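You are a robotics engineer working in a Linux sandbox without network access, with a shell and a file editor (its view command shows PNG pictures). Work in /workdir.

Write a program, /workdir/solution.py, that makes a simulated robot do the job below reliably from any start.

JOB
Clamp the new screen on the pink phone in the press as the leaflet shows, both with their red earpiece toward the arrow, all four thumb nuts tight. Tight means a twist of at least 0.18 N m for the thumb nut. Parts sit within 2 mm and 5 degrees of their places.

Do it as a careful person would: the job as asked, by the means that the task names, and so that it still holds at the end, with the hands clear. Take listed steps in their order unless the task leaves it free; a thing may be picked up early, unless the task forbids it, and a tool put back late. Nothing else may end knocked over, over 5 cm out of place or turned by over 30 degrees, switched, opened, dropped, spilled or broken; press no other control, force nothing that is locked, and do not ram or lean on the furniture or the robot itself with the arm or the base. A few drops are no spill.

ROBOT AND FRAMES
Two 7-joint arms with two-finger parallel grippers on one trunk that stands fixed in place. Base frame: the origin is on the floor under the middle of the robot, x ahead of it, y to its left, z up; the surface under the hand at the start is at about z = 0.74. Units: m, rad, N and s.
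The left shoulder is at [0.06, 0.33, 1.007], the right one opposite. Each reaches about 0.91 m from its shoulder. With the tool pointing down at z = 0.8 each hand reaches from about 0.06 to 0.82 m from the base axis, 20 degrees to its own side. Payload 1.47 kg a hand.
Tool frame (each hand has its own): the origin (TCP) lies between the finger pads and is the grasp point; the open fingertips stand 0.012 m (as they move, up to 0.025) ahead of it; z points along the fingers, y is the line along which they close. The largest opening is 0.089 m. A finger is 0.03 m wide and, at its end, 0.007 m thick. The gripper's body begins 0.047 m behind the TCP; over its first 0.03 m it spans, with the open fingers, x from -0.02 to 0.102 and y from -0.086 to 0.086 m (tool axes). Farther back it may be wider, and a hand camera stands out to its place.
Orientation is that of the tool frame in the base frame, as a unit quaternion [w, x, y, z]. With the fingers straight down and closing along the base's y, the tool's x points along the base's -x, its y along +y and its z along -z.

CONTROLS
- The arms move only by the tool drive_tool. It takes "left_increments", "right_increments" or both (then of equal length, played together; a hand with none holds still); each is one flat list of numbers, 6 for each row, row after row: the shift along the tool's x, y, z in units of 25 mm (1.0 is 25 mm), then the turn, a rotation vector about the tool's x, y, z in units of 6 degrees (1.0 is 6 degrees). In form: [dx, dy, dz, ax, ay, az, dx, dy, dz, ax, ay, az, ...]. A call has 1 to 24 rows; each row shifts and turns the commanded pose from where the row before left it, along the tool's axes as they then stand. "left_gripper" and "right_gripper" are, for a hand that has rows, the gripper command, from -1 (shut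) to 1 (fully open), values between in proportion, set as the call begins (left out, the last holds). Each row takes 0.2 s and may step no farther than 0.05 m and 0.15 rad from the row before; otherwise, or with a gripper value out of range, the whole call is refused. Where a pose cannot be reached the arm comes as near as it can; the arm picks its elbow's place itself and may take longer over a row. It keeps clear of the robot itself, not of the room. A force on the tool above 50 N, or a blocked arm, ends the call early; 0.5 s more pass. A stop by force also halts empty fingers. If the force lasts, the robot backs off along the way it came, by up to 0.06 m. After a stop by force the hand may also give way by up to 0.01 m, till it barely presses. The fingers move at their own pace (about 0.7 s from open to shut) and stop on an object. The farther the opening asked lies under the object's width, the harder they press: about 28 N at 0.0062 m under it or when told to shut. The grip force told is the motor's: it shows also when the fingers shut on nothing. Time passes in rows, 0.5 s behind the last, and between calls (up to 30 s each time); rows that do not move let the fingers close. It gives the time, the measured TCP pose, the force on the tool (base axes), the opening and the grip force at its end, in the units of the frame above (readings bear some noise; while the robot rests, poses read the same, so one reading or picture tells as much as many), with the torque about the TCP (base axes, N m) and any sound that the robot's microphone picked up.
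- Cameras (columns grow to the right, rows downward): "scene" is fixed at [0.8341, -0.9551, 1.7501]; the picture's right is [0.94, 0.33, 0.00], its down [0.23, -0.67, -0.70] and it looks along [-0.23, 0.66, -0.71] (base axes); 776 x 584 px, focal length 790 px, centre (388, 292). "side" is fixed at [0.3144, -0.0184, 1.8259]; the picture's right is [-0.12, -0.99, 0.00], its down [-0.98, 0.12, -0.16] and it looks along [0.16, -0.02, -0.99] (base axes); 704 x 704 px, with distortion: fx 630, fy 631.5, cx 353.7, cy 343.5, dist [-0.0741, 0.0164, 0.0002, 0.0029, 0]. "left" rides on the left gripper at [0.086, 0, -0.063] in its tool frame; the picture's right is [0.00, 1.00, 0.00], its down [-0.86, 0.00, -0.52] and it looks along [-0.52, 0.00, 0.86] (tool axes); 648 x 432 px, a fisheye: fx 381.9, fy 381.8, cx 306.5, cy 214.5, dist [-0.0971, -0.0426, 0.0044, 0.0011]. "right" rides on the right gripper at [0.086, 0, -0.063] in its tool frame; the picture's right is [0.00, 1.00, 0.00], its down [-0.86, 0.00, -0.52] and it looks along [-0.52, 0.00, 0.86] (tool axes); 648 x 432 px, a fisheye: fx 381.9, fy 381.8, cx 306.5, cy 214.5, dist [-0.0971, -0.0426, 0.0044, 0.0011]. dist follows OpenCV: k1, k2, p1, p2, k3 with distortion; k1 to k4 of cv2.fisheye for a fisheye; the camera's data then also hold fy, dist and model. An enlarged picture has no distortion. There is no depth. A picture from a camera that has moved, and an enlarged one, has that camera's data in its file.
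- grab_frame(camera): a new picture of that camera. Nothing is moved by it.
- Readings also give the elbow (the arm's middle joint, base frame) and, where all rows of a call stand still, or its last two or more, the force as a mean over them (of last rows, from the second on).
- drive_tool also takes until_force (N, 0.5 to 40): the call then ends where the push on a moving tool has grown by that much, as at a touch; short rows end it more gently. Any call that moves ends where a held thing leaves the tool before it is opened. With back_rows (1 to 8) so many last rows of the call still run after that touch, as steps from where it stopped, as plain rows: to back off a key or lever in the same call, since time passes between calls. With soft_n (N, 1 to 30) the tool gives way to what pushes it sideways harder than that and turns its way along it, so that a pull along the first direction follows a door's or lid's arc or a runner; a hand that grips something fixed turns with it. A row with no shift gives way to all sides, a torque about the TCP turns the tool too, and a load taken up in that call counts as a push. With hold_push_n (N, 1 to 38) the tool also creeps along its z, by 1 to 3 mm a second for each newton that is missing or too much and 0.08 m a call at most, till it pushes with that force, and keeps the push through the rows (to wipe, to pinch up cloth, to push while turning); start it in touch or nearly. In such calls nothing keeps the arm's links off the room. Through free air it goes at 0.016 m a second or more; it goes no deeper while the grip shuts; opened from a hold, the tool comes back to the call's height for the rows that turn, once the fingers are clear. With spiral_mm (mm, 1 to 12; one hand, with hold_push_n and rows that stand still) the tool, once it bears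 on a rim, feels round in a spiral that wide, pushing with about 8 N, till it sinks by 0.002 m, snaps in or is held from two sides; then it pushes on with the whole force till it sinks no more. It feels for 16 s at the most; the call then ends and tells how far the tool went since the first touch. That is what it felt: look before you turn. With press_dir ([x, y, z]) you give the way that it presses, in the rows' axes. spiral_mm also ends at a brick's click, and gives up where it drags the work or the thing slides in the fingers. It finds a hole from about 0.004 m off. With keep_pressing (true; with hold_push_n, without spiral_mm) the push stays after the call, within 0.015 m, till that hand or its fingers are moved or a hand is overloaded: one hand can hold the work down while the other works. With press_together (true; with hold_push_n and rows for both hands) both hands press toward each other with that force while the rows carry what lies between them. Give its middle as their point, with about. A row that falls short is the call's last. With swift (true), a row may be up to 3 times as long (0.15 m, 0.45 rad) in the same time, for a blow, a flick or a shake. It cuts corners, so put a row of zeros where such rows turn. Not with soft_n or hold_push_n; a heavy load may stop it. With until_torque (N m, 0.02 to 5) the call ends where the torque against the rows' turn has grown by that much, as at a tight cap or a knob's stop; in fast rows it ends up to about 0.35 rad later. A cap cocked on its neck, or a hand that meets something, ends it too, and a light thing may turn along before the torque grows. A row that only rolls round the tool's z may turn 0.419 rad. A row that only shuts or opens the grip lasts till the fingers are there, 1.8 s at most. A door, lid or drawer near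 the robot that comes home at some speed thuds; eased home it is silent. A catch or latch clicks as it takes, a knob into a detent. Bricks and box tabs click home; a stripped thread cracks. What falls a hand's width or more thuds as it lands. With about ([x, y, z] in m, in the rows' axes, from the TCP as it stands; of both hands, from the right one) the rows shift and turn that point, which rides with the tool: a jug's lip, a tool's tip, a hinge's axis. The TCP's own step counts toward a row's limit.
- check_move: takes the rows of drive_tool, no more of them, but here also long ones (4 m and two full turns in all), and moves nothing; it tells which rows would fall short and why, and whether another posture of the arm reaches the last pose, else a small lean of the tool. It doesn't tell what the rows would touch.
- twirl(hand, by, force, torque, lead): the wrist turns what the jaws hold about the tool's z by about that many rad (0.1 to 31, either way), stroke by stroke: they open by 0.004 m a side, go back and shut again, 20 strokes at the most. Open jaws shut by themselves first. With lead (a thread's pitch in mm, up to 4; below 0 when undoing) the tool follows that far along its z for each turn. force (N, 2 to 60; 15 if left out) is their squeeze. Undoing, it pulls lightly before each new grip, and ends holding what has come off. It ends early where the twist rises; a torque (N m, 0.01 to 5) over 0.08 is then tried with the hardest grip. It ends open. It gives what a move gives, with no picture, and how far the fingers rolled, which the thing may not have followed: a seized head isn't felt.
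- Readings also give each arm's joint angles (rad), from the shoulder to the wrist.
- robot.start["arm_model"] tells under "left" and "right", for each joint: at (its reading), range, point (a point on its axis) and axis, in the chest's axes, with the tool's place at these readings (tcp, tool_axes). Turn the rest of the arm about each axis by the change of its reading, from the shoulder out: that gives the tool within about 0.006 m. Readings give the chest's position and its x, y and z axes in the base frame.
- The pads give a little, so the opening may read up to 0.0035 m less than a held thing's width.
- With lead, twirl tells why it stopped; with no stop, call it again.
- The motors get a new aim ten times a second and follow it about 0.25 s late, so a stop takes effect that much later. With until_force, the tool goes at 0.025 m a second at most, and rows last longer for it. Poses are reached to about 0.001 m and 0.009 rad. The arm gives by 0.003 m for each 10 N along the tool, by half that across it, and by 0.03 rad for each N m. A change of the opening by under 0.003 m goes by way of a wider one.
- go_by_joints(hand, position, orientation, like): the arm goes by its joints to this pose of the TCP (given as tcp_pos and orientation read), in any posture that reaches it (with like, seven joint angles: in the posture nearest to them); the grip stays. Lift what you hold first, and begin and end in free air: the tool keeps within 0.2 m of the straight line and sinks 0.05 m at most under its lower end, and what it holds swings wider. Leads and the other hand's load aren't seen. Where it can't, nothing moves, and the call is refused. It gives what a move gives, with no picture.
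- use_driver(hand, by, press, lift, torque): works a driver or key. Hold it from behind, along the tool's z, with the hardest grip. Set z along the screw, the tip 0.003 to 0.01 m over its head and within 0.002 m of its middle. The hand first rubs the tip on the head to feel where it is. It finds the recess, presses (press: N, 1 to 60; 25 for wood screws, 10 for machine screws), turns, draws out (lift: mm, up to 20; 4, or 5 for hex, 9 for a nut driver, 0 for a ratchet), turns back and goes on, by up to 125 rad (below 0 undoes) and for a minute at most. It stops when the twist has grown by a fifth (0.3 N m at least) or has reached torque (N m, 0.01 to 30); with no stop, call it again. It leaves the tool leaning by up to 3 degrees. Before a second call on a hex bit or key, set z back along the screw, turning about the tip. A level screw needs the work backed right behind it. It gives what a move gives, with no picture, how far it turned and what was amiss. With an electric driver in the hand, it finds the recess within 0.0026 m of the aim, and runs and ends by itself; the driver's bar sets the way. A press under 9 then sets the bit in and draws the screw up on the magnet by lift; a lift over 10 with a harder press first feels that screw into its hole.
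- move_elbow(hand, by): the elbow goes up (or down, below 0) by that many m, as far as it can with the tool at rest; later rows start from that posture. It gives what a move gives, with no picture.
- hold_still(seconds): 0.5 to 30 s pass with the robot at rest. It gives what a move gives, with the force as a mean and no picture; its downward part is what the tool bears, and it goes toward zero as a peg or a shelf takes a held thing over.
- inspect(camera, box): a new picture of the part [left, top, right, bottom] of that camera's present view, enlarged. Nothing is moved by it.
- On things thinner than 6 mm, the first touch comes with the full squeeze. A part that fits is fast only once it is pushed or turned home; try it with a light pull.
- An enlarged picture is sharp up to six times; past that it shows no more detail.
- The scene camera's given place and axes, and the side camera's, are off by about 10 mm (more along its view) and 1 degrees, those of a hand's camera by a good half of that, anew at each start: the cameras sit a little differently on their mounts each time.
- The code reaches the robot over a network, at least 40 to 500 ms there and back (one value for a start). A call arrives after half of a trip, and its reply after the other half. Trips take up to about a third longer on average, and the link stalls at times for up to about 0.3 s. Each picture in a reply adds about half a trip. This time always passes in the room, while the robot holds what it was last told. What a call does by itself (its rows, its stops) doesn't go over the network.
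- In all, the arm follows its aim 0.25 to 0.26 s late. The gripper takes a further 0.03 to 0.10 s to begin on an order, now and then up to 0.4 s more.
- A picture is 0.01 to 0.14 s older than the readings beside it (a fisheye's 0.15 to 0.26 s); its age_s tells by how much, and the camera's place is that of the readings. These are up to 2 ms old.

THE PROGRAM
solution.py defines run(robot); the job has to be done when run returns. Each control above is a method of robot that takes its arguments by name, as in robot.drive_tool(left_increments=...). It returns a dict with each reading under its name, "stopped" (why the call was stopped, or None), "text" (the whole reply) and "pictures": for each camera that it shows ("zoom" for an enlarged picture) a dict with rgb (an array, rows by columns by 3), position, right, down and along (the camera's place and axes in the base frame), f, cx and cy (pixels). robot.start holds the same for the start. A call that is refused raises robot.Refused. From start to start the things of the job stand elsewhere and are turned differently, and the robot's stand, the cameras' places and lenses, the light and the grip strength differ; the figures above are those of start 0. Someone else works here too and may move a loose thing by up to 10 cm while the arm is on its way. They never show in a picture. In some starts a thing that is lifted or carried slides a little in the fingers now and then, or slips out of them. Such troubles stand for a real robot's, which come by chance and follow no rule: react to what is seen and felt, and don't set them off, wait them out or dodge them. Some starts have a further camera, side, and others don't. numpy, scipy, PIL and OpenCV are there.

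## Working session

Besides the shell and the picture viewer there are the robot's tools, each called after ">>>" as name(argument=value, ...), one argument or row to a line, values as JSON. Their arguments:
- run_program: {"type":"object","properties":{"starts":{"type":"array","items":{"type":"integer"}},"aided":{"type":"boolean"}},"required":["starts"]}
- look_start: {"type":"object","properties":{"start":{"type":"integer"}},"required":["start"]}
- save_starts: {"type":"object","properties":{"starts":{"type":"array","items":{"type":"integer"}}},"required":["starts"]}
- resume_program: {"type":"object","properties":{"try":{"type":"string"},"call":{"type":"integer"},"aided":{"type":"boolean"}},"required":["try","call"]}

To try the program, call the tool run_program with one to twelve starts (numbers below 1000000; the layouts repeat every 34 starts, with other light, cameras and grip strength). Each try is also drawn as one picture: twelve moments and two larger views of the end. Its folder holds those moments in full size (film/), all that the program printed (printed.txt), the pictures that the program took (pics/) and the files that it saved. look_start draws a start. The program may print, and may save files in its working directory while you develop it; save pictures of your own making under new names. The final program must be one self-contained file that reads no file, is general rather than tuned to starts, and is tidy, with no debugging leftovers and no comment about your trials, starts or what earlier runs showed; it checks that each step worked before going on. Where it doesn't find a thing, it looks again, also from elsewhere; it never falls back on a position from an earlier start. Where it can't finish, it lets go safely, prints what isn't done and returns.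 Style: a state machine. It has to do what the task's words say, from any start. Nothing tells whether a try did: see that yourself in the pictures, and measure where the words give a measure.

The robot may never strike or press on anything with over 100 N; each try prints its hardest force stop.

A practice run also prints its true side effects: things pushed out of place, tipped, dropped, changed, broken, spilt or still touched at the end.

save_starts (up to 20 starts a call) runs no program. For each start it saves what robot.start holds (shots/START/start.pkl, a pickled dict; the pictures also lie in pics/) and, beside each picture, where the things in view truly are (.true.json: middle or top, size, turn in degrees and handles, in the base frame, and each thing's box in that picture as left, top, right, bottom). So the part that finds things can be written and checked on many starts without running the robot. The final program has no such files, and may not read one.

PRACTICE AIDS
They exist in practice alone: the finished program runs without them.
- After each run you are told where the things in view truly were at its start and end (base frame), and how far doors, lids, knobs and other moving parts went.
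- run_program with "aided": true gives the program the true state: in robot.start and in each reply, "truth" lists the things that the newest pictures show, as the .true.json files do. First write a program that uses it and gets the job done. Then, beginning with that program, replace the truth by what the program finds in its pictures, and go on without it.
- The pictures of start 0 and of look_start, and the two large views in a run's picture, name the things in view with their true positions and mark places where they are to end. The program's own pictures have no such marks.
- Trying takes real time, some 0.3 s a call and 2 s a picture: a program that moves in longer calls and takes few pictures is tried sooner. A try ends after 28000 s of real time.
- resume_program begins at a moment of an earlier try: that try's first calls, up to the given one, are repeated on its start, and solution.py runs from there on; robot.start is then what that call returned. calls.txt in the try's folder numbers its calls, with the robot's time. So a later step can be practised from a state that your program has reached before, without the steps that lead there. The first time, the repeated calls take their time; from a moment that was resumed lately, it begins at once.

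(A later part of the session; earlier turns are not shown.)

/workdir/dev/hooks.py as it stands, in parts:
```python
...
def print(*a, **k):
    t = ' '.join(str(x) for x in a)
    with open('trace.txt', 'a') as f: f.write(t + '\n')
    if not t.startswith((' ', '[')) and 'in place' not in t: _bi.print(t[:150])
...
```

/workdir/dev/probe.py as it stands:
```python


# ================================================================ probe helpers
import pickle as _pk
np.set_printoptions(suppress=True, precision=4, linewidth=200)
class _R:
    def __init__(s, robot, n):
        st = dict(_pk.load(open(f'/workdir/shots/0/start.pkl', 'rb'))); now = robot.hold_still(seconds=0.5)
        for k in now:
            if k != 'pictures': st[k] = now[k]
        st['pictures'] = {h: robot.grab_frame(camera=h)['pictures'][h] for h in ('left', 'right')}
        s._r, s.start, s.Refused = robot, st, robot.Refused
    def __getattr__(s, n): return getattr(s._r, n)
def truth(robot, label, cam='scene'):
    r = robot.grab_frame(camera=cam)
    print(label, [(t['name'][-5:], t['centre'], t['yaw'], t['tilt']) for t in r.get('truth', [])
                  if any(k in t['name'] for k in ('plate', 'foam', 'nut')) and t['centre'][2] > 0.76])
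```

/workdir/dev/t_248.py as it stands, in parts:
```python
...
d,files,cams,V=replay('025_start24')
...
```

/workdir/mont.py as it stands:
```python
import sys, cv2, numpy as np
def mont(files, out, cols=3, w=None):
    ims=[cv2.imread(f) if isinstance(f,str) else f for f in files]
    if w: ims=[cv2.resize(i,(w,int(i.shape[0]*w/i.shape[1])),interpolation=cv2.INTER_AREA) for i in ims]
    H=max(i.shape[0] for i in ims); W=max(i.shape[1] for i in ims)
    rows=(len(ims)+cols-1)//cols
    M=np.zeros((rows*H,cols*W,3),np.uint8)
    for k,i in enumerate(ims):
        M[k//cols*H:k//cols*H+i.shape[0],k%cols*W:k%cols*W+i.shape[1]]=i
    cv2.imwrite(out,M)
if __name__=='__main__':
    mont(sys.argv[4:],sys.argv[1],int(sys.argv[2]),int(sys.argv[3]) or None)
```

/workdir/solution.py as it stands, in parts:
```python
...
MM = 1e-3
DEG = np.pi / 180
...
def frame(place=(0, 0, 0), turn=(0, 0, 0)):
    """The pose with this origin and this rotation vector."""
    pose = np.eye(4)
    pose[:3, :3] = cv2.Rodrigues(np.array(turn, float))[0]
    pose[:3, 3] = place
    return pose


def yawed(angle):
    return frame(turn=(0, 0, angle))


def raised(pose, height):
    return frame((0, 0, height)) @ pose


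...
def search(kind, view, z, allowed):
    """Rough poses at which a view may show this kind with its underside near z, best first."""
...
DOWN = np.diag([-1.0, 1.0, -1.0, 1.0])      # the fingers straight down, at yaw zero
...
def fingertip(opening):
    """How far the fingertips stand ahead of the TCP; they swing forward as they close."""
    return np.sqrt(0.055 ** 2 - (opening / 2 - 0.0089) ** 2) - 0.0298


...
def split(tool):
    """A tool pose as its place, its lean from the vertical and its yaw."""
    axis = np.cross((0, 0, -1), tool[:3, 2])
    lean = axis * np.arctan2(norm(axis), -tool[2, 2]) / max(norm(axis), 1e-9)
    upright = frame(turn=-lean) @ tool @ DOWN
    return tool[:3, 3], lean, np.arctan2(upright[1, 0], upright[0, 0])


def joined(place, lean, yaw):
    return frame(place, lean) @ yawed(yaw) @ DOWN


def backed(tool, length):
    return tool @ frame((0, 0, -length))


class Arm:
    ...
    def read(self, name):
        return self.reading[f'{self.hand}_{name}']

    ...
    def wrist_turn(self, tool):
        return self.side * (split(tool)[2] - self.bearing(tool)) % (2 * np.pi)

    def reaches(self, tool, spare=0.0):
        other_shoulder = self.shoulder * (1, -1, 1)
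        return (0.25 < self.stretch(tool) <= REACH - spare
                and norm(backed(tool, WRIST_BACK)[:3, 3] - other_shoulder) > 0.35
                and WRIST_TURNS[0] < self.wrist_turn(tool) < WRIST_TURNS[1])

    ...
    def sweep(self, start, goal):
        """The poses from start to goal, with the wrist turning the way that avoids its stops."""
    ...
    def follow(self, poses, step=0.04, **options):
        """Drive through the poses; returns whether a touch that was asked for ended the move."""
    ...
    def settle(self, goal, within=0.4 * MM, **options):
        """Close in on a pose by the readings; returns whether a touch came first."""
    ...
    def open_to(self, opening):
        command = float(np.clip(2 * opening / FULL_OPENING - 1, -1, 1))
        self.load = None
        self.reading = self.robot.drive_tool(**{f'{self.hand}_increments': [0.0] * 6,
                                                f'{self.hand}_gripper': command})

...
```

>>> resume_program(
  try="026_start31",
  call=232,
  aided=true,
)

```text
start 31: the program ran to its end; ended at 378 s after 14 calls; force stops 0; side effects: none; picture: runs/036_start31/film.png
truly, at the start (base frame, m): green silicone pad middle [0.652, 0.223, 0.755], turned -103.0 degrees; open pink phone middle [0.742, 0.205, 0.757], turned -98.0 degrees; new screen middle [0.562, 0.242, 0.754], turned -103.0 degrees; yellow foam pad middle [0.615, -0.235, 0.757], turned -88.0 degrees; pressure plate middle [0.798, -0.185, 0.768], turned -98.0 degrees; thumb nut middle [0.511, -0.106, 0.747], turned 153.0 degrees; thumb nut middle [0.653, -0.457, 0.747], turned 56.0 degrees; thumb nut middle [0.418, -0.427, 0.747], turned 141.0 degrees; thumb nut middle [0.57, -0.456, 0.747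], turned -88.0 degrees; long parts board middle [0.652, 0.223, 0.746], turned -102.0 degrees; square parts board middle [0.7, -0.275, 0.746], turned -90.0 degrees
truly, at the end (base frame, m): green silicone pad middle [0.679, -0.005, 0.754], turned 90.0 degrees; open pink phone middle [0.68, -0.005, 0.761], turned -90.0 degrees; pressure plate middle [0.681, -0.004, 0.794], turned -90.0 degrees; thumb nut middle [0.511, -0.106, 0.747], turned 153.0 degrees; thumb nut middle [0.653, -0.457, 0.747], turned 56.0 degrees; thumb nut middle [0.418, -0.427, 0.747], turned 141.0 degrees; thumb nut middle [0.57, -0.456, 0.747], turned -88.0 degrees; headphone jack middle [0.602, 0.628, 0.756], turned -91.0 degrees; earpiece middle [0.664, 0.628, 0.756], turned -91.0 degrees; fingerprint reader middle [0.726, 0.628, 0.755], turned -92.0 degrees; narrow parts board middle [0.695, 0.69, 0.746], turned -90.0 degrees; square parts board middle [0.7, -0.275, 0.746], turned -90.0 degrees; selfie camera middle [0.788, 0.628, 0.756], turned -91.0 degrees; long parts board middle [0.652, 0.223, 0.746], turned -102.0 degrees; leaflet middle [0.974, 0.001, 0.873], turned -90.0 degrees
start [('plate', [0.681, -0.004, 0.794], -90.0, 3)]
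look [ 0.2904 -0.0006 -0.9569] tool [ 0.5964 -0.0061  0.9048] [ 0.7431 -0.     -0.6691] True 222.52278512382097
look [ 0.2058  0.2049 -0.9569] tool [ 0.6217 -0.0649  0.9048] [ 0.5255  0.5255 -0.6691] True 152.40183007118594
```

```bash
cd /workdir; cat > dev/p1.py <<'EOF'
def run(robot):
    R = _R(robot, 31); a = Arm(R, 'right'); truth(R, 'start')
    a.follow([backed(a.tool, 0.06)])
    a.open_to(0.0889)
    target = np.array([0.68, -0.025, 0.768])
    for yaw in (90, 65):
        turned = yawed(yaw * DEG) @ DOWN @ frame(turn=(0, -50 * DEG, 0))
        cam = turned @ a.camera.mount
        tool = frame(target - cam[:3, 3] - 0.22 * cam[:3, 2]) @ turned
        print('look', cam[:3, 2], 'tool', tool[:3, 3], tool[:3, 2], a.reaches(tool), np.degrees(a.wrist_turn(tool)))
        a.follow(a.sweep(a.tool, raised(tool, 0.08)) + [tool])
        R.hold_still(seconds=0.5)
        R.inspect(camera='right', box=[170, 130, 450, 300])
        a.follow([raised(a.tool, 0.06)])
EOF
cat dev/final_v7.py dev/probe.py dev/p1.py > solution.py
```

```text
(no output)
```

>>> resume_program(
  try="026_start31",
  call=232,
  aided=true,
)

```text
start 31: the program ran to its end; ended at 381 s after 15 calls; force stops 0; side effects: none; picture: runs/037_start31/film.png
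truly, at the start (base frame, m): green silicone pad middle [0.652, 0.223, 0.755], turned -103.0 degrees; open pink phone middle [0.742, 0.205, 0.757], turned -98.0 degrees; new screen middle [0.562, 0.242, 0.754], turned -103.0 degrees; yellow foam pad middle [0.615, -0.235, 0.757], turned -88.0 degrees; pressure plate middle [0.798, -0.185, 0.768], turned -98.0 degrees; thumb nut middle [0.511, -0.106, 0.747], turned 153.0 degrees; thumb nut middle [0.653, -0.457, 0.747], turned 56.0 degrees; thumb nut middle [0.418, -0.427, 0.747], turned 141.0 degrees; thumb nut middle [0.57, -0.456, 0.747], turned -88.0 degrees; long parts board middle [0.652, 0.223, 0.746], turned -102.0 degrees; square parts board middle [0.7, -0.275, 0.746], turned -90.0 degrees
truly, at the end (base frame, m): green silicone pad middle [0.679, -0.005, 0.754], turned 90.0 degrees; open pink phone middle [0.68, -0.005, 0.761], turned -90.0 degrees; new screen middle [0.68, -0.005, 0.766], turned -90.0 degrees; yellow foam pad middle [0.68, -0.005, 0.773], turned -90.0 degrees; pressure plate middle [0.681, -0.004, 0.794], turned -90.0 degrees; thumb nut middle [0.511, -0.106, 0.747], turned 153.0 degrees; thumb nut middle [0.653, -0.457, 0.747], turned 56.0 degrees; thumb nut middle [0.418, -0.427, 0.747], turned 141.0 degrees; thumb nut middle [0.57, -0.456, 0.747], turned -88.0 degrees; square parts board middle [0.7, -0.275, 0.746], turned -90.0 degrees; headphone jack middle [0.602, 0.628, 0.756], turned -91.0 degrees; earpiece middle [0.664, 0.628, 0.756], turned -91.0 degrees; fingerprint reader middle [0.726, 0.628, 0.755], turned -92.0 degrees; narrow parts board middle [0.695, 0.69, 0.746], turned -90.0 degrees; selfie camera middle [0.788, 0.628, 0.756], turned -91.0 degrees; leaflet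 middle [0.974, 0.001, 0.873], turned -90.0 degrees
start [('plate', [0.681, -0.004, 0.794], -90.0, 3)]
look [-0.0006  0.988  -0.1544] tool [ 0.6789 -0.1385  0.8276] [ 0.      0.766  -0.6428] True 270.2248598808538
look [ 0.417   0.8957 -0.1544] tool [ 0.631  -0.1274  0.8276] [ 0.3237  0.6943 -0.6428] True 298.63859403426494
```

```bash
cd /workdir; d=$(ls -d runs/*_start31 | tail -1); ls $d/pics; python3 mont.py v/s31b.png 1 1100 $(ls $d/pics/*zoom.png | tail -2)
```

```text
270_zoom.json
270_zoom.png
272_left.json
272_left.png
273_right.json
273_right.png
274_scene.json
274_scene.png
280_zoom.json
280_zoom.png
284_zoom.json
284_zoom.png
```

View /workdir/v/s31b.png

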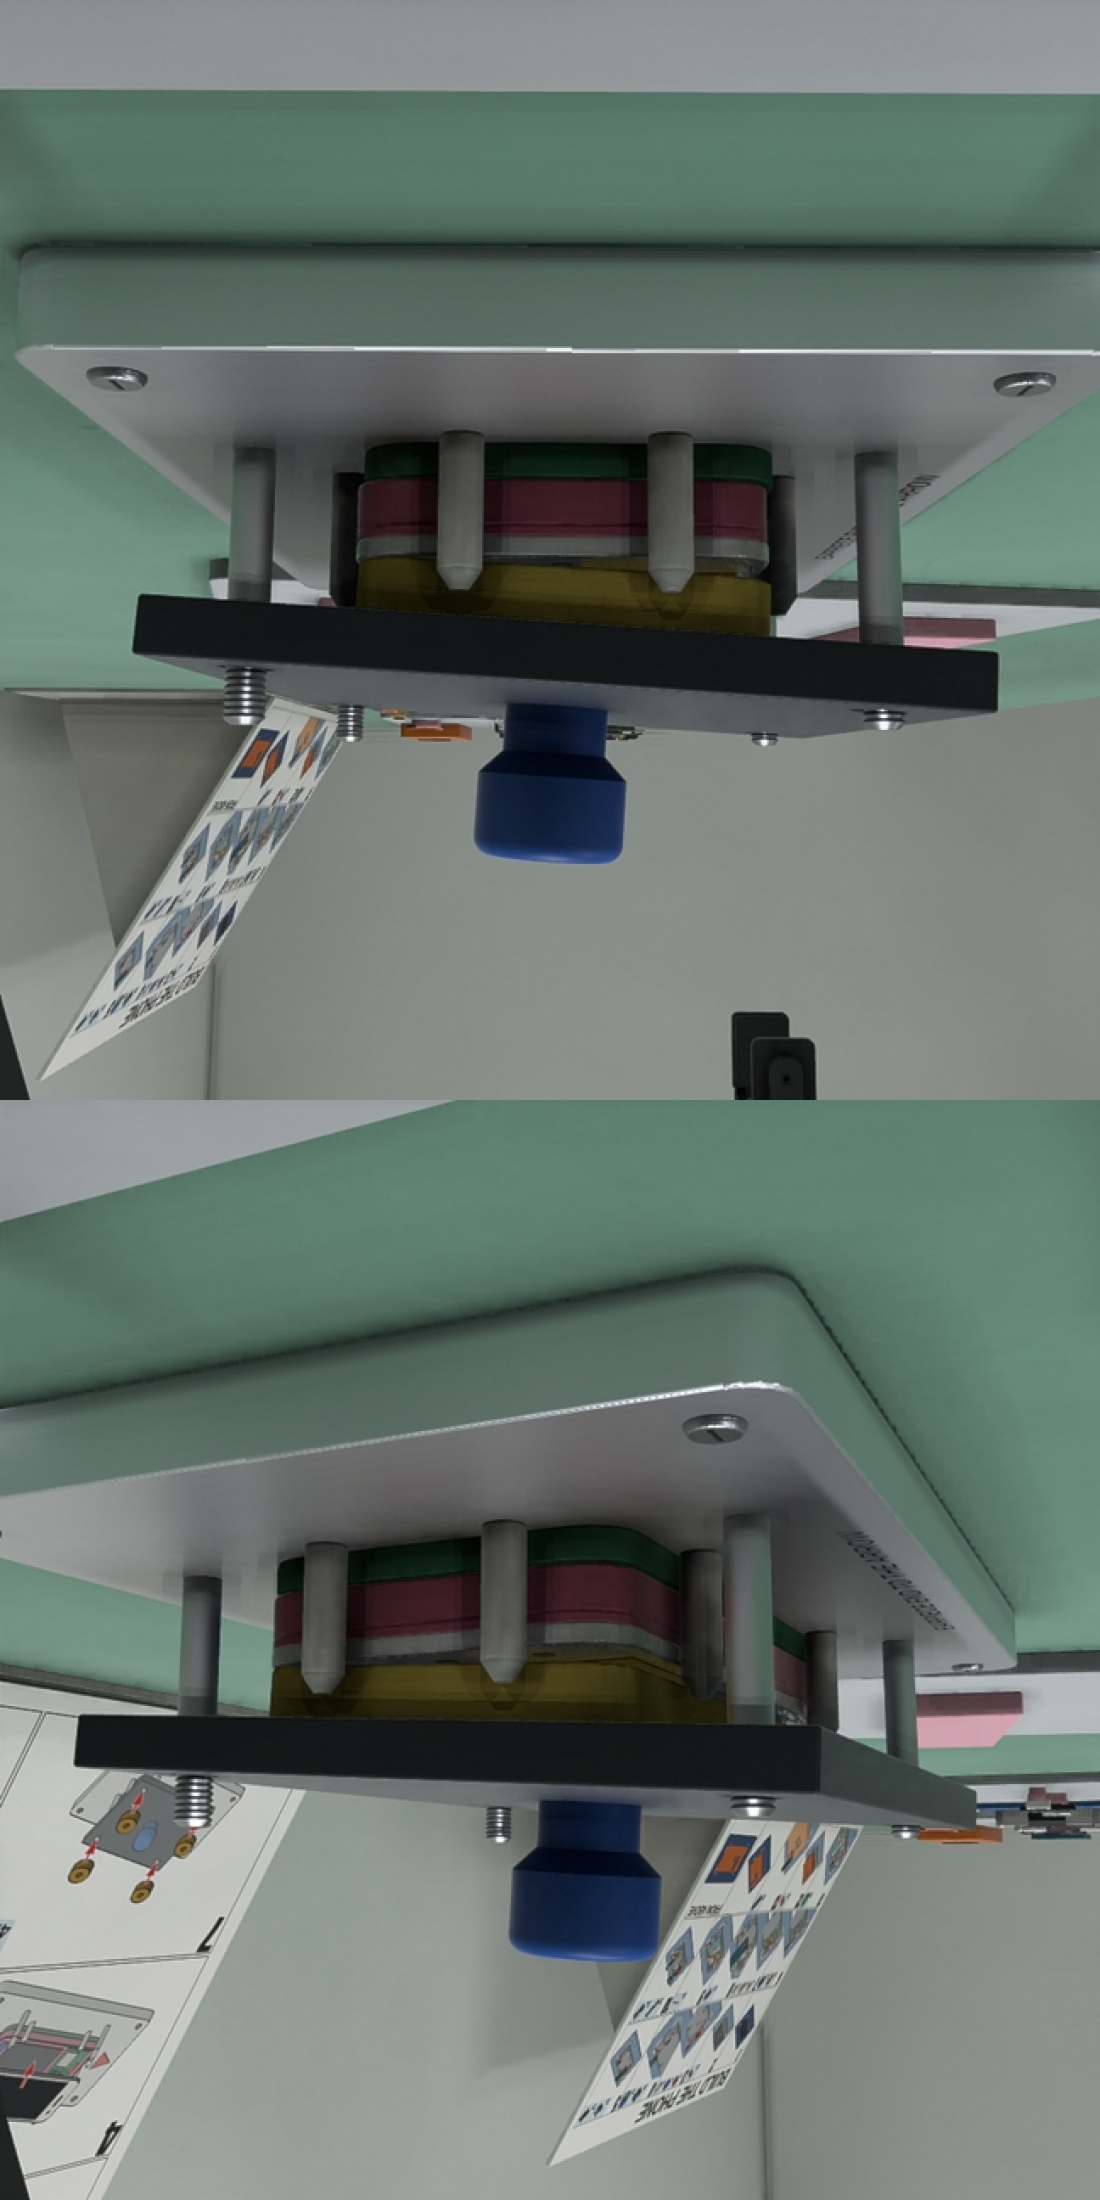

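```bash
cd /workdir; cat > dev/p1.py <<'EOF'
def run(robot):
    R = _R(robot, 31); a = Arm(R, 'right'); truth(R, 'start')
    if a.opening < 0.03:
        a.open_to(0.035); truth(R, 'opened'); R.hold_still(seconds=2); truth(R, 'later')
        return
    # press on the high side with shut fingertips
    a.follow([raised(a.tool, 0.02)])
    a.open_to(0)
    for place in ((0.655, -0.045), (0.655, 0.035), (0.705, 0.035), (0.705, -0.045)):
        t = joined(np.array([*place, 0.784 + 0.015 + fingertip(0)]), np.zeros(3), np.pi)
        a.follow(a.sweep(a.tool, raised(t, 0.03)) + [t]); a.settle(t, 0.5 * MM)
        a.follow([raised(a.tool, -0.02)], step=2 * MM, until_force=4)
        print(place, 'touch', a.tool[2, 3] - fingertip(0), a.read('wrist_force')); truth(R, '  ')
        for n in (8, 20):
            a.follow([a.tool] * 5, hold_push_n=n)
            print(place, n, a.tool[2, 3] - fingertip(0), a.read('wrist_force')); truth(R, '  ')
        a.follow([raised(t, 0.03)])
    truth(R, 'end')
EOF
cat dev/final_v7.py dev/probe.py dev/p1.py > solution.py
```

```text
(no output)
```

>>> resume_program(
  try="026_start31",
  call=225,
  aided=true,
)

```text
start 31: the program ran to its end; ended at 356 s after 8 calls; force stops 0; side effects: none; picture: runs/038_start31/film.png
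truly, at the start (base frame, m): green silicone pad middle [0.652, 0.223, 0.755], turned -103.0 degrees; open pink phone middle [0.742, 0.205, 0.757], turned -98.0 degrees; new screen middle [0.562, 0.242, 0.754], turned -103.0 degrees; yellow foam pad middle [0.615, -0.235, 0.757], turned -88.0 degrees; pressure plate middle [0.798, -0.185, 0.768], turned -98.0 degrees; thumb nut middle [0.511, -0.106, 0.747], turned 153.0 degrees; thumb nut middle [0.653, -0.457, 0.747], turned 56.0 degrees; thumb nut middle [0.418, -0.427, 0.747], turned 141.0 degrees; thumb nut middle [0.57, -0.456, 0.747], turned -88.0 degrees; long parts board middle [0.652, 0.223, 0.746], turned -102.0 degrees; square parts board middle [0.7, -0.275, 0.746], turned -90.0 degrees
truly, at the end (base frame, m): green silicone pad middle [0.679, -0.005, 0.754], turned 90.0 degrees; open pink phone middle [0.68, -0.005, 0.761], turned -90.0 degrees; pressure plate middle [0.679, -0.005, 0.793], turned -90.0 degrees; thumb nut middle [0.511, -0.106, 0.747], turned 153.0 degrees; thumb nut middle [0.653, -0.457, 0.747], turned 56.0 degrees; thumb nut middle [0.418, -0.427, 0.747], turned 141.0 degrees; thumb nut middle [0.57, -0.456, 0.747], turned -88.0 degrees; headphone jack middle [0.602, 0.628, 0.756], turned -91.0 degrees; earpiece middle [0.664, 0.628, 0.756], turned -91.0 degrees; long parts board middle [0.652, 0.223, 0.746], turned -102.0 degrees; square parts board middle [0.7, -0.275, 0.746], turned -90.0 degrees; fingerprint reader middle [0.726, 0.628, 0.755], turned -92.0 degrees; leaflet middle [0.974, 0.001, 0.873], turned -90.0 degrees; narrow parts board middle [0.695, 0.69, 0.746], turned -90.0 degrees; selfie camera middle [0.788, 0.628, 0.756], turned -91.0 degrees
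start [('plate', [0.68, -0.004, 0.795], -90.0, 3)]
opened [('plate', [0.679, -0.005, 0.793], -90.0, 0)]
later [('plate', [0.679, -0.005, 0.793], -90.0, 0)]
```

>>> resume_program(
  try="026_start31",
  call=232,
  aided=true,
)

```text
start 31: the program crashed; ended at 393 s after 27 calls; force stops 0; side effects: none; picture: runs/039_start31/film.png
truly, at the start (base frame, m): green silicone pad middle [0.652, 0.223, 0.755], turned -103.0 degrees; open pink phone middle [0.742, 0.205, 0.757], turned -98.0 degrees; new screen middle [0.562, 0.242, 0.754], turned -103.0 degrees; yellow foam pad middle [0.615, -0.235, 0.757], turned -88.0 degrees; pressure plate middle [0.798, -0.185, 0.768], turned -98.0 degrees; thumb nut middle [0.511, -0.106, 0.747], turned 153.0 degrees; thumb nut middle [0.653, -0.457, 0.747], turned 56.0 degrees; thumb nut middle [0.418, -0.427, 0.747], turned 141.0 degrees; thumb nut middle [0.57, -0.456, 0.747], turned -88.0 degrees; long parts board middle [0.652, 0.223, 0.746], turned -102.0 degrees; square parts board middle [0.7, -0.275, 0.746], turned -90.0 degrees
truly, at the end (base frame, m): green silicone pad middle [0.679, -0.005, 0.754], turned 90.0 degrees; open pink phone middle [0.68, -0.005, 0.761], turned -90.0 degrees; pressure plate middle [0.681, -0.004, 0.794], turned -90.0 degrees; thumb nut middle [0.511, -0.106, 0.747], turned 153.0 degrees; thumb nut middle [0.653, -0.457, 0.747], turned 56.0 degrees; thumb nut middle [0.418, -0.427, 0.747], turned 141.0 degrees; thumb nut middle [0.57, -0.456, 0.747], turned -88.0 degrees; headphone jack middle [0.602, 0.628, 0.756], turned -91.0 degrees; long parts board middle [0.652, 0.223, 0.746], turned -102.0 degrees; earpiece middle [0.664, 0.628, 0.756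], turned -91.0 degrees; fingerprint reader middle [0.726, 0.628, 0.755], turned -92.0 degrees; leaflet middle [0.974, 0.001, 0.873], turned -90.0 degrees; narrow parts board middle [0.695, 0.69, 0.746], turned -90.0 degrees; square parts board middle [0.7, -0.275, 0.746], turned -90.0 degrees; selfie camera middle [0.788, 0.628, 0.756], turned -91.0 degrees
start [('plate', [0.681, -0.004, 0.794], -90.0, 3)]
(0.655, -0.045) touch 0.7877248675727088 [0.2, -0.8, 0.4]
   [('plate', [0.681, -0.004, 0.794], -90.0, 3)]
(0.655, -0.045) 8 0.7876248675727088 [-1.4, -2.0, 7.7]
   [('plate', [0.681, -0.004, 0.794], -90.0, 3)]
(0.655, -0.045) 20 0.7873248675727087 [-8.4, -3.8, 21.0]
   [('plate', [0.681, -0.004, 0.794], -90.0, 3)]
(0.655, 0.035) touch 0.7877248675727088 [0.0, -0.4, 0.8]
   [('plate', [0.681, -0.004, 0.794], -90.0, 3)]
(0.655, 0.035) 8 0.7876248675727088 [-2.7, -1.1, 8.3]
   [('plate', [0.681, -0.004, 0.794], -90.0, 3)]
(0.655, 0.035) 20 0.7875248675727088 [-6.9, -5.7, 18.7]
   [('plate', [0.681, -0.004, 0.794], -90.0, 3)]
Traceback (most recent call last):
  File "solution.py", line 1714, in run
    a.follow(a.sweep(a.tool, raised(t, 0.03)) + [t]); a.settle(t, 0.5 * MM)
    ~~~~~~~~^^^^^^^^^^^^^^^^^^^^^^^^^^^^^^^^^^^^^^^^
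  File "solution.py", line 847, in follow
    raise Trouble(f'the {self.hand} arm cannot follow its way')
<run_path>.Trouble: the right arm cannot follow its way
```

```bash
cd /workdir; cp dev/final_v7.py solution.py; python3 - <<'EOF'
import glob,re
for f in sorted(glob.glob('runs/0*/trace.txt')):
    n=int(f.split('/')[1][:3])
    if n<12: continue
    L=open(f).read().split('\n'); out=[]; on=False
    for l in L:
        if l.startswith('['): on='pressure plate' in l and (' SEAT ' in l or ' CHECK ' in l); st='CHECK' if ' CHECK ' in l else 'SEAT'
        if not on: continue
        m=re.search(r'lower gap (\S+)',l)
        if m: out.append('gap '+m.group(1))
        if 'hold_push_n' in l: out.append('SPIRAL' if 'spiral' in l else 'SOFT')
        m=re.search(r'measure #(\d+) .* t([\d.]+) share ([\d.]+).*truth y\S+ t(\d+)',l)
        if m: out.append(f"{'C' if st=='CHECK' else 'm'}{m.group(2)}/{m.group(4)}({m.group(3)})")
        m=re.search(r'miss (\[.*\])',l)
        if m: out.append(m.group(1))
    print(f.split('/')[1],' '.join(out))
EOF
cat dev/log.py; cat dev/t_248.py; cat runs/026_start31/pics/266_zoom.json | head -c 900
```

```text
013_start1 m0.3/0(0.65) m0.2/0(0.67) gap -1.1 C0.2/0(0.50) [-0.48  0.08 -1.81]
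013_start11 m0.2/0(0.78) m0.6/1(0.79) gap -0.3 C0.2/0(0.56) [-0.41  0.31 -0.83]
013_start12 m0.4/0(0.68) m0.2/0(0.68) gap 3.0 SOFT m0.2/0(0.55) C0.1/0(0.57) m0.4/0(0.75) m0.2/0(0.76) gap 2.9 C0.3/0(0.61) [-0.92 -0.36  2.7 ]
013_start16 m0.4/1(0.65) m0.2/0(0.65) gap -0.7 C0.1/0(0.54) [ 0.37  0.59 -1.12]
013_start3 m0.1/0(0.83) m0.3/0(0.83) gap 0.9 C3.6/3(0.60) [-0.8   0.11  0.91]
013_start4 m0.2/0(0.76) m0.1/0(0.73) gap -0.7 C0.1/0(0.61) [-0.22  0.1  -1.46]
013_start5 m0.3/0(0.78) m0.3/0(0.73) gap -0.9 C0.1/0(0.58) [ 0.38  0.45 -1.29]
013_start6 m0.2/0(0.76) m0.2/0(0.77) gap -0.7 C0.7/0(0.64) [-0.14 -1.64 -0.55]
013_start8 m0.4/0(0.75) m0.4/0(0.72) gap -1.1 C0.2/0(0.63) [ 0.47  1.14 -1.45]
014_start11 
015_start12 C0.1/0(0.56) [ 0.93 -0.47 -0.4 ]
016_start16 
017_start4 
018_start0 m0.2/0(0.68) m0.5/1(0.69) gap -0.2 C0.1/0(0.53) [ 0.1   0.22 -0.29]
018_start10 m0.5/1(0.75) m0.1/0(0.75) gap -0.4 C0.1/0(0.57) [-0.01 -0.37 -0.34]
018_start13 m0.0/0(0.74) m0.1/0(0.76) gap -0.5 C0.3/0(0.53) [ 0.39 -0.45 -0.66]
018_start14 m0.1/0(0.72) m0.1/0(0.72) gap -0.7 C0.2/0(0.55) [ 0.33 -0.45 -0.64]
018_start15 m0.4/0(0.83) m0.3/0(0.83) gap 3.6 SOFT m0.1/0(0.62) SPIRAL m1.0/1(0.60) C0.2/0(0.60) [ 0.4   0.83 -0.23]
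018_start2 m0.3/0(0.68) m0.3/0(0.68) gap 3.6 SOFT m1.1/1(0.53) SPIRAL m1.4/1(0.56) C0.1/0(0.52) [-0.6   0.91 -0.57]
018_start38 m0.2/0(0.74) m0.4/0(0.75) gap 3.5 SOFT m0.1/0(0.61) C0.3/0(0.61) [ 0.64 -1.16 -0.21]
018_start45 m0.1/0(0.75) m0.1/0(0.76) gap -0.1 C0.3/0(0.54) [-0.06 -1.13 -0.13]
018_start46 m0.4/0(0.74) m0.4/0(0.72) gap 3.8 SOFT m3.3/3(0.62) C3.7/3(0.61) [-0.49  0.36  1.44]
018_start50 m0.3/0(0.71) m0.4/0(0.68) gap -0.5 C0.2/0(0.56) [-0.21 -0.3  -0.46]
018_start7 m0.4/1(0.76) m0.2/0(0.72) gap 0.0 C0.2/0(0.56) [ 0.32 -0.94  0.13]
018_start9 m0.1/0(0.73) m0.5/1(0.74) gap -0.5 C0.1/0(0.63) [-0.14 -0.81 -0.42]
019_start10 m0.1/0(0.75) m0.1/0(0.75) gap 3.1 SOFT m2.4/3(0.54) C3.3/3(0.57) [-0.79  0.76  1.09]
019_start35 m0.1/0(0.69) m0.2/0(0.71) gap -0.2 C0.1/0(0.57) [-0.05 -0.65  0.16]
019_start37 m0.1/0(0.78) m0.2/0(0.77) gap 4.0 SOFT m0.2/0(0.64) SPIRAL m0.2/0(0.62) C0.2/0(0.59) [ 0.69 -1.12  0.16]
019_start38 m0.0/0(0.72) m0.0/0(0.72) gap -0.3 C0.2/0(0.61) [ 0.37 -1.03  0.17]
019_start39 m0.5/1(0.81) m0.4/0(0.82) gap 1.0 C0.2/0(0.67) [ 0.37 -0.37 -0.15]
019_start40 m0.3/0(0.82) m0.3/0(0.82) gap -0.6 C0.1/0(0.61) [-0.3  -0.43 -0.45]
019_start41 m0.2/0(0.72) m0.2/0(0.69) gap 3.3 SOFT m0.4/1(0.52) SPIRAL m0.8/0(0.53) C0.3/0(0.63) [-1.03  0.06 -0.61]
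019_start42 m0.2/0(0.75) m0.5/0(0.73) gap 3.6 SOFT m0.3/0(0.61) C0.3/0(0.61) [ 0.05 -0.14 -0.67]
019_start45 m0.2/0(0.75) m0.1/0(0.75) gap -0.2 C0.1/0(0.54) [-0.56 -0.43 -0.1 ]
019_start48 m0.6/1(0.62) m0.5/0(0.61) gap -0.2 C1.7/0(0.49) [ 0.06 -0.35  0.36]
019_start72 m0.2/0(0.73) m0.3/0(0.74) gap -0.4 C0.2/0(0.62) [ 0.06 -0.97  0.14]
019_start9 m0.2/0(0.73) m0.1/0(0.73) gap -0.2 C0.1/0(0.62) [-0.34 -0.36 -0.1 ]
020_start34 m0.1/0(0.70) m0.2/0(0.71) gap 3.1 SOFT m0.1/0(0.57) C0.2/0(0.54) [ 0.25 -0.53 -0.35]
020_start36 m1.5/1(0.61) m0.3/0(0.62) gap -0.2 C0.0/0(0.55) [-0.11  0.24 -0.1 ]
020_start43 m0.3/0(0.63) m0.1/0(0.64) gap -0.1 C0.2/0(0.53) [-0.31 -0.05 -0.09]
020_start44 m0.4/0(0.77) m0.3/0(0.79) gap -0.7 C0.1/0(0.61) [-0.57 -0.37 -0.21]
020_start47 m0.1/0(0.75) m0.2/0(0.77) gap 3.7 SOFT m0.2/0(0.54) C0.1/0(0.54) [-0.33 -0.5  -0.48]
020_start49 m0.4/0(0.81) m0.4/0(0.82) gap 2.5 SOFT m1.0/1(0.64) C0.1/0(0.71) [ 0.05 -0.44 -0.38]
020_start69 m0.3/0(0.68) m0.2/0(0.73) gap -0.4 C0.1/0(0.56) [ 1.02 -1.1  -0.29]
020_start73 m0.5/0(0.78) m0.6/0(0.73) gap -0.1 C0.2/0(0.58) [ 0.06 -0.69 -0.05]
020_start74 m0.4/0(0.77) m0.3/0(0.77) gap -0.1 C0.2/0(0.64) [-1.04  0.46  0.04]
020_start77 m0.7/0(0.67) m0.3/0(0.70) gap 0.1 C0.1/0(0.57) [0.65 0.9  0.29]
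020_start81 
020_start83 m0.1/0(0.78) m0.1/0(0.78) gap -0.8 C0.2/0(0.60) [-0.42 -0.29 -0.42]
021_start81 
022_start81 
023_start81 
024_start102 m0.6/0(0.70) m0.2/0(0.70) gap -0.7 C0.0/0(0.52) [-0.36 -0.28 -0.61]
024_start103 m0.4/0(0.68) m0.2/0(0.71) gap 3.6 SOFT m1.8/2(0.51) C0.1/0(0.58) [ 0.41 -0.76 -0.07]
024_start68 m0.3/0(0.70) m0.6/0(0.67) gap -0.4 C0.1/0(0.58) [ 0.85 -0.49 -0.39]
024_start70 m0.4/1(0.59) m0.0/0(0.60) gap 0.2 C0.2/0(0.53) [-0.12 -0.63  0.43]
024_start71 m0.4/0(0.78) m0.2/0(0.78) gap 0.3 C0.3/0(0.63) [ 0.75 -0.39  0.31]
024_start75 m0.5/0(0.73) m0.3/0(0.76) gap 1.7 C0.3/0(0.68) [ 0.24 -0.28 -0.29]
024_start76 m0.4/0(0.74) m0.2/0(0.71) gap -0.2 C0.2/0(0.61) [ 0.44  0.41 -0.22]
024_start78 m0.2/0(0.78) m0.2/0(0.79) gap 2.6 SOFT m0.2/0(0.50) C0.2/0(0.58) [-0.23  0.19 -0.97]
024_start79 m0.3/0(0.75) m0.2/0(0.78) m0.4/1(0.75) gap -0.2 C0.2/0(0.54) [ 0.18 -0.56 -0.28]
024_start80 m0.6/1(0.70) m0.2/0(0.69) gap -0.1 C0.1/0(0.58) [-0.25  0.22  0.29]
024_start82 m0.4/0(0.68) m0.5/0(0.65) gap 0.0 C0.1/0(0.59) [ 0.46 -1.29  0.27]
024_start84 m0.1/0(0.69) m0.3/0(0.66) gap 1.2 C3.5/3(0.56) [-0.65  0.29  1.36]
from off import *
import sol as S
def load(run):
    out=[]
    with open(f'/workdir/runs/{run}/views.pkl','rb') as f:
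        while True:
            try: out.append(pickle.load(f))
            except EOFError: break
    return out
def view(e,camera=None):
    pic=dict(e['pic']); pic['rgb']=cv2.imdecode(e['png'],1)
    if camera is None:
        camera=S.Camera.__new__(S.Camera); camera.__dict__.update(e['camera'])
    return S.View(pic,camera,e['place'],e['opening'])
def bgr(e): return cv2.imdecode(e['png'],1)[...,::-1].copy()
KINDS={k.name:k for k in S.STACK+[S.NUT]}
if __name__=='__main__':
    L=load(sys.argv[1]); idx=[int(a) for a in sys.argv[4:]] or range(len(L)); ims=[]
    for i in idx:
        im=bgr(L[i]); cv2.putText(im,f"{i} {L[i]['state']} {L[i]['hand']}",(5,22),0,0.8,(0,0,255),2); ims.append(im)
    mont.mont(ims,'/workdir/v/a.png',int(sys.argv[2]),int(sys.argv[3]))
from t_pics import *
d,files,cams,V=replay('025_start24')
zooms=[(f,os.path.basename(g)[4:-4]) for f,g in zip(files,files[1:]) if 'zoom' in f][:10]
E=[V(f,h) for f,h in zooms]; press=S.frame((.58,.045,.74),(0,0,np.pi/2))
for _ in range(2): press,err=S.calibrate(E,press)
v=V(d+'248_zoom.png','right',0.035); place=press@S.frame((0,0,0.036))
def rep(n,r): m=inv(place)@r[0]; print(n,(m[:3,3]*1000).round(2),np.degrees(S.turn_of(m)).round(2),round(r[1],2)); return r
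a=rep('2.5',S.fit(S.PLATE,place,v,2.5*MM)); b=rep('7',S.fit(S.PLATE,place,v,7*MM)); c=rep('closely',S.fit_closely(S.PLATE,place,v)); e=rep('stiff',S.fit(S.PLATE,place,v,2*MM,0.3*MM,0.2*DEG))
ims=[]
for pose,_ in (e,c):
    im=cv2.resize(cv2.imread(d+'248_zoom.png'),None,fx=1.5,fy=1.5)
    for loc,_,_,col in S.PLATE.edges(S.apply(inv(pose),v.pose[:3,3])):
        for p in v.project(S.apply(pose,loc)): cv2.circle(im,tuple(int(x) for x in (p+.5)*1.5),1,(0,0,255),-1)
    for p in S.find_edges(S.PLATE,pose,v,0.8*MM)[1]: cv2.circle(im,tuple(int(x) for x in (p+.5)*1.5),2,(0,255,255),1)
    ims.append(im)
cv2.imwrite('/workdir/v/a.png',np.hstack(ims))
{"position": [0.6842, -0.0046, 0.9655], "right": [0.3425, -0.9394, -0.0147], "down": [-0.9392, -0.3428, 0.0229], "along": [-0.0265, 0.006, -0.9996], "f": 550.0, "cx": 306.8, "cy": 294.8, "age_s": 0.178}
```

```bash
cd /workdir; python3 - <<'EOF'
import glob,re,collections,numpy as np
S=collections.defaultdict(list)
for f in sorted(glob.glob('runs/0*/trace.txt')):
    n=int(f.split('/')[1][:3])
    if n<18: continue
    kind=None; tr=None
    for l in open(f).read().split('\n'):
        if l.startswith('['):
            m=re.search(r' CHECK (.*) (left|right)',l); kind=m.group(1) if m else None
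        if not kind: continue
        m=re.search(r'measure #(\d+) .* t([\d.]+) share ([\d.]+).*err \[(.*)\] truth y\S+ t(\d+)',l)
        if m: tr=(int(m.group(1)),float(m.group(3)),int(m.group(5)))
        m=re.search(r'miss \[(.*)\] y(\S+) t(\S+)',l)
        if m: S[kind].append((*map(float,m.group(1).split()),float(m.group(2)),float(m.group(3)),*tr,f.split('/')[1]))
for k,v in S.items():
    a=np.array([x[:8] for x in v]); print(k,len(v))
    print('  xy',np.percentile(np.hypot(a[:,0],a[:,1]),[50,90,100]).round(2),'z',np.percentile(a[:,2],[0,10,50,90,100]).round(2),'tilt',np.percentile(a[:,4],[50,90,100]).round(2),'share',np.percentile(a[:,6],[0,50]).round(2))
    for x in sorted(v,key=lambda x:-x[4])[:5]: print('     ',x)
EOF
grep -n inspect runs/025_start24/calls.txt | tr '\n' ' ' | head -c 1500; ls runs/025_start24/pics | grep png | tr '\n' ' ' | head -c 1200; cat dev/t_pics.py
```

```text
green silicone pad 48
  xy [0.57 0.8  1.1 ] z [-0.24 -0.12  0.15  0.46  0.62] tilt [0.2 0.5 0.7] share [0.81 0.85]
      (-0.53, -0.13, -0.24, 0.1, 0.7, 28, 0.83, 0, '019_start41')
      (0.64, 0.43, 0.19, 0.1, 0.6, 30, 0.82, 0, '019_start48')
      (-0.32, 0.03, -0.01, 0.1, 0.6, 28, 0.83, 0, '020_start81')
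      (0.52, 0.16, 0.15, 0.1, 0.6, 28, 0.81, 0, '024_start82')
      (-1.03, -0.39, 0.23, -0.1, 0.5, 28, 0.83, 0, '018_start7')
pink phone 48
  xy [0.42 0.73 1.  ] z [-0.52 -0.1   0.32  0.7   0.99] tilt [0.2  0.33 0.5 ] share [0.75 0.83]
      (0.23, -0.52, -0.42, 0.0, 0.5, 37, 0.83, 0, '020_start47')
      (0.5, 0.34, -0.06, 0.0, 0.4, 35, 0.81, 0, '019_start10')
      (0.89, -0.46, -0.34, 0.0, 0.4, 37, 0.83, 0, '024_start103')
      (0.06, 0.27, -0.52, 0.0, 0.4, 37, 0.81, 0, '024_start71')
      (0.17, 0.68, 0.37, -0.1, 0.4, 35, 0.84, 0, '024_start84')
new screen 49
  xy [0.41 0.73 0.97] z [-0.64 -0.32 -0.04  0.19  0.48] tilt [0.1 0.3 0.4] share [0.62 0.67]
      (0.4, 0.09, -0.64, 0.3, 0.4, 44, 0.63, 0, '020_start47')
      (-0.05, 0.6, 0.03, 0.0, 0.4, 42, 0.67, 0, '024_start84')
      (0.22, -0.54, -0.25, 0.2, 0.3, 44, 0.63, 0, '018_start15')
      (-0.22, 0.31, -0.12, 0.2, 0.3, 42, 0.64, 0, '018_start46')
      (-0.04, -0.67, -0.35, -0.0, 0.3, 42, 0.64, 0, '019_start40')
yellow foam pad 47
  xy [0.4  0.78 1.19] z [-0.09  0.18  0.51  0.77  0.96] tilt [0.1 0.2 0.4] share [0.93 0.96]
      (-0.19, -0.3, 0.77, -0.0, 0.4, 51, 0.95, 0, '020_start49')
      (-0.54, -0.03, 0.77, -0.0, 0.3, 80, 0.96, 0, '019_start39')
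      (0.11, -0.37, 0.49, -0.0, 0.3, 51, 0.96, 0, '020_start47')
      (-0.32, -0.06, 0.7, 0.2, 0.2, 49, 0.95, 0, '018_start10')
      (0.01, -0.08, 0.7, 0.1, 0.2, 49, 0.97, 0, '018_start14')
pressure plate 47
  xy [0.64 1.13 1.5 ] z [-0.97 -0.61 -0.21  0.33  1.44] tilt [0.2 0.3 3.7] share [0.49 0.58]
      (-0.49, 0.36, 1.44, 0.2, 3.7, 62, 0.61, 3, '018_start46')
      (-0.65, 0.29, 1.36, 0.3, 3.5, 57, 0.56, 3, '024_start84')
      (-0.79, 0.76, 1.09, 0.0, 3.3, 57, 0.57, 3, '019_start10')
      (0.06, -0.35, 0.36, 0.3, 1.7, 58, 0.49, 0, '019_start48')
      (0.39, -0.45, -0.66, 0.3, 0.3, 56, 0.53, 0, '018_start13')
thumb nut 189
  xy [0.72 1.09 1.62] z [-6.86 -6.45 -5.82 -4.88 -1.5 ] tilt [1.1  2.82 3.7 ] share [0.83 0.92]
      (-0.59, 0.87, -4.75, 34.4, 3.7, 65, 0.91, 0, '018_start14')
      (-0.83, 0.74, -6.24, 0.2, 3.6, 98, 0.91, 0, '019_start72')
      (0.44, 0.41, -3.82, -42.9, 3.5, 78, 0.89, 0, '019_start42')
      (0.95, 0.75, -6.86, -7.8, 3.5, 73, 0.9, 0, '020_start69')
      (-0.26, 0.86, -6.5, -20.3, 3.4, 85, 0.9, 0, '019_start37')
12:12 32.3 s inspect 17:17 39.2 s inspect 22:22 44.7 s inspect 27:27 51.3 s inspect 32:32 58.2 s inspect 39:39 72.6 s inspect 44:44 80.0 s inspect 49:49 86.5 s inspect 54:54 92.9 s inspect 59:59 98.2 s inspect 66:66 113.1 s inspect 70:70 118.4 s inspect 79:79 129.3 s inspect 83:83 137.8 s inspect 89:89 143.0 s inspect 94:94 150.5 s inspect 100:100 163.4 s inspect 105:105 169.6 s inspect 111:111 178.5 s inspect 114:114 183.5 s inspect 121:121 189.6 s inspect 126:126 197.1 s inspect 131:131 206.6 s inspect 135:135 214.3 s inspect 143:143 224.5 s inspect 146:146 230.1 s inspect 149:149 233.3 s inspect 154:154 240.3 s inspect 162:162 255.4 s inspect 167:167 261.3 s inspect 172:172 268.7 s inspect 175:175 273.4 s inspect 182:182 279.3 s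 inspect 187:187 285.1 s inspect 193:193 298.4 s inspect 198:198 304.9 s inspect 204:204 313.2 s inspect 207:207 317.6 s inspect 211:211 321.6 s inspect 216:216 328.7 s inspect 224:224 347.1 s inspect 228:228 353.8 s inspect 234:234 362.1 s inspect 237:237 365.6 s inspect 246:246 373.4 s inspect 251:251 380.5 s inspect 257:257 393.8 s inspect 261:261 400.8 s inspect 268:268 409.7 s inspect 271:271 415.5 s inspect 275:275 420.0 s inspect 292:292 561.0 s inspect 297:297 570.8 s inspect 301:301 578.1 s inspect 306:306 585.5 s inspect 309:309 593.0 s inspect 318:318 600.8 s inspect 335:335 730.8 s inspect 340:340 740.2 s inspect 344:344 746.8 s inspect 351:351 755.7 s inspect 354:354 762.3 s inspect 362:362 772.5 s inspect 378:378 906.8 s inspect 383:38000_left.png 000_right.png 000_scene.png 000_side.png 002_left.png 004_right.png 015_zoom.png 017_right.png 021_zoom.png 023_right.png 027_zoom.png 029_right.png 033_zoom.png 035_right.png 039_zoom.png 041_right.png 048_zoom.png 050_left.png 054_zoom.png 056_left.png 060_zoom.png 062_left.png 066_zoom.png 068_left.png 072_zoom.png 074_left.png 078_left.png 080_zoom.png 085_zoom.png 095_zoom.png 100_zoom.png 107_zoom.png 113_zoom.png 118_left.png 120_zoom.png 126_zoom.png 133_zoom.png 136_zoom.png 144_zoom.png 150_zoom.png 153_left.png 155_zoom.png 160_zoom.png 169_zoom.png 172_zoom.png 175_zoom.png 181_zoom.png 184_left.png 188_left.png 190_zoom.png 195_zoom.png 201_zoom.png 204_zoom.png 211_zoom.png 217_zoom.png 221_right.png 224_zoom.png 229_zoom.png 235_zoom.png 239_zoom.png 243_zoom.png 248_zoom.png 251_right.png 255_left.png 257_zoom.png 262_zoom.png 268_zoom.png 271_zoom.png 281_zoom.png 286_zoom.png 291_right.png 293_zoom.png 297_zoom.png 304_zoom.png 308_zoom.png 312_zoom.png 331_zoom.png 334_right.png 336_zoom.png 340_zoom.png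 345_zoom.png 349_zoom.png 358_zoom.png 377_zoom.png 380_right.png 382_zoom.png 386_zoom.png 393_zoom.png 396_zoom.png 405_zoom.png 423_zoom.png 426_from rig import *
import json, glob, os
inv=np.linalg.inv; norm=np.linalg.norm
def pic(path):
    p=json.load(open(path[:-4]+'.json')); p['rgb']=cv2.imread(path)[...,::-1].copy(); return p
def replay(run):
    d=f'/workdir/runs/{run}/pics/'; files=sorted(glob.glob(d+'*.png')); cams={}
    for f in files:
        h=os.path.basename(f)[4:-4]
        if h in('left','right') and h not in cams:
            p=pic(f); T=S.picture_pose(p)
            mount=np.eye(4); mount[:3,:3]=np.array([[0,1,0],[-.857,0,-.515],[-.515,0,.857]]).T; mount[:3,3]=S.EYE
            cams[h]=S.Camera(p,T@inv(mount))
    def V(f,h,opening=0.0889):
        p=pic(f); return S.View(p,cams[h],(S.picture_pose(p)@inv(cams[h].stated))[:3,3],opening)
    return d,files,cams,V
if __name__=='__main__':
    d,files,cams,V=replay('025_start24'); names=[os.path.basename(f) for f in files]; print(names[:26])
    zooms=[(f,os.path.basename(g)[4:-4]) for f,g in zip(files,files[1:]) if 'zoom' in f][:10]
    E=[V(f,h) for f,h in zooms]; press=S.frame((.58,.045,.74),(0,0,np.pi/2))
    for _ in range(2): press,err=S.calibrate(E,press)
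    print(press[:3,3]*1000,yaw(press),err)
    for n in ['248_zoom']+[x[:-4] for x in names if 'zoom' in x and 250<int(x[:3])<292]:
        for h in ('right',) if n=='248_zoom' else ('left',):
            v=V(d+n+'.png',h,0.035)
            for k in (0,1)[:1]:
                place=press@S.frame((0,0,0.036),(0,0,k*np.pi))
                pose,share=S.measure(S.PLATE,place,[S.raised(place,z*MM) for z in (6,12,18)],v); m=inv(place)@pose
                print(n,h,(m[:3,3]*1000).round(2),np.degrees(S.turn_of(m)).round(2),round(share,2))
```

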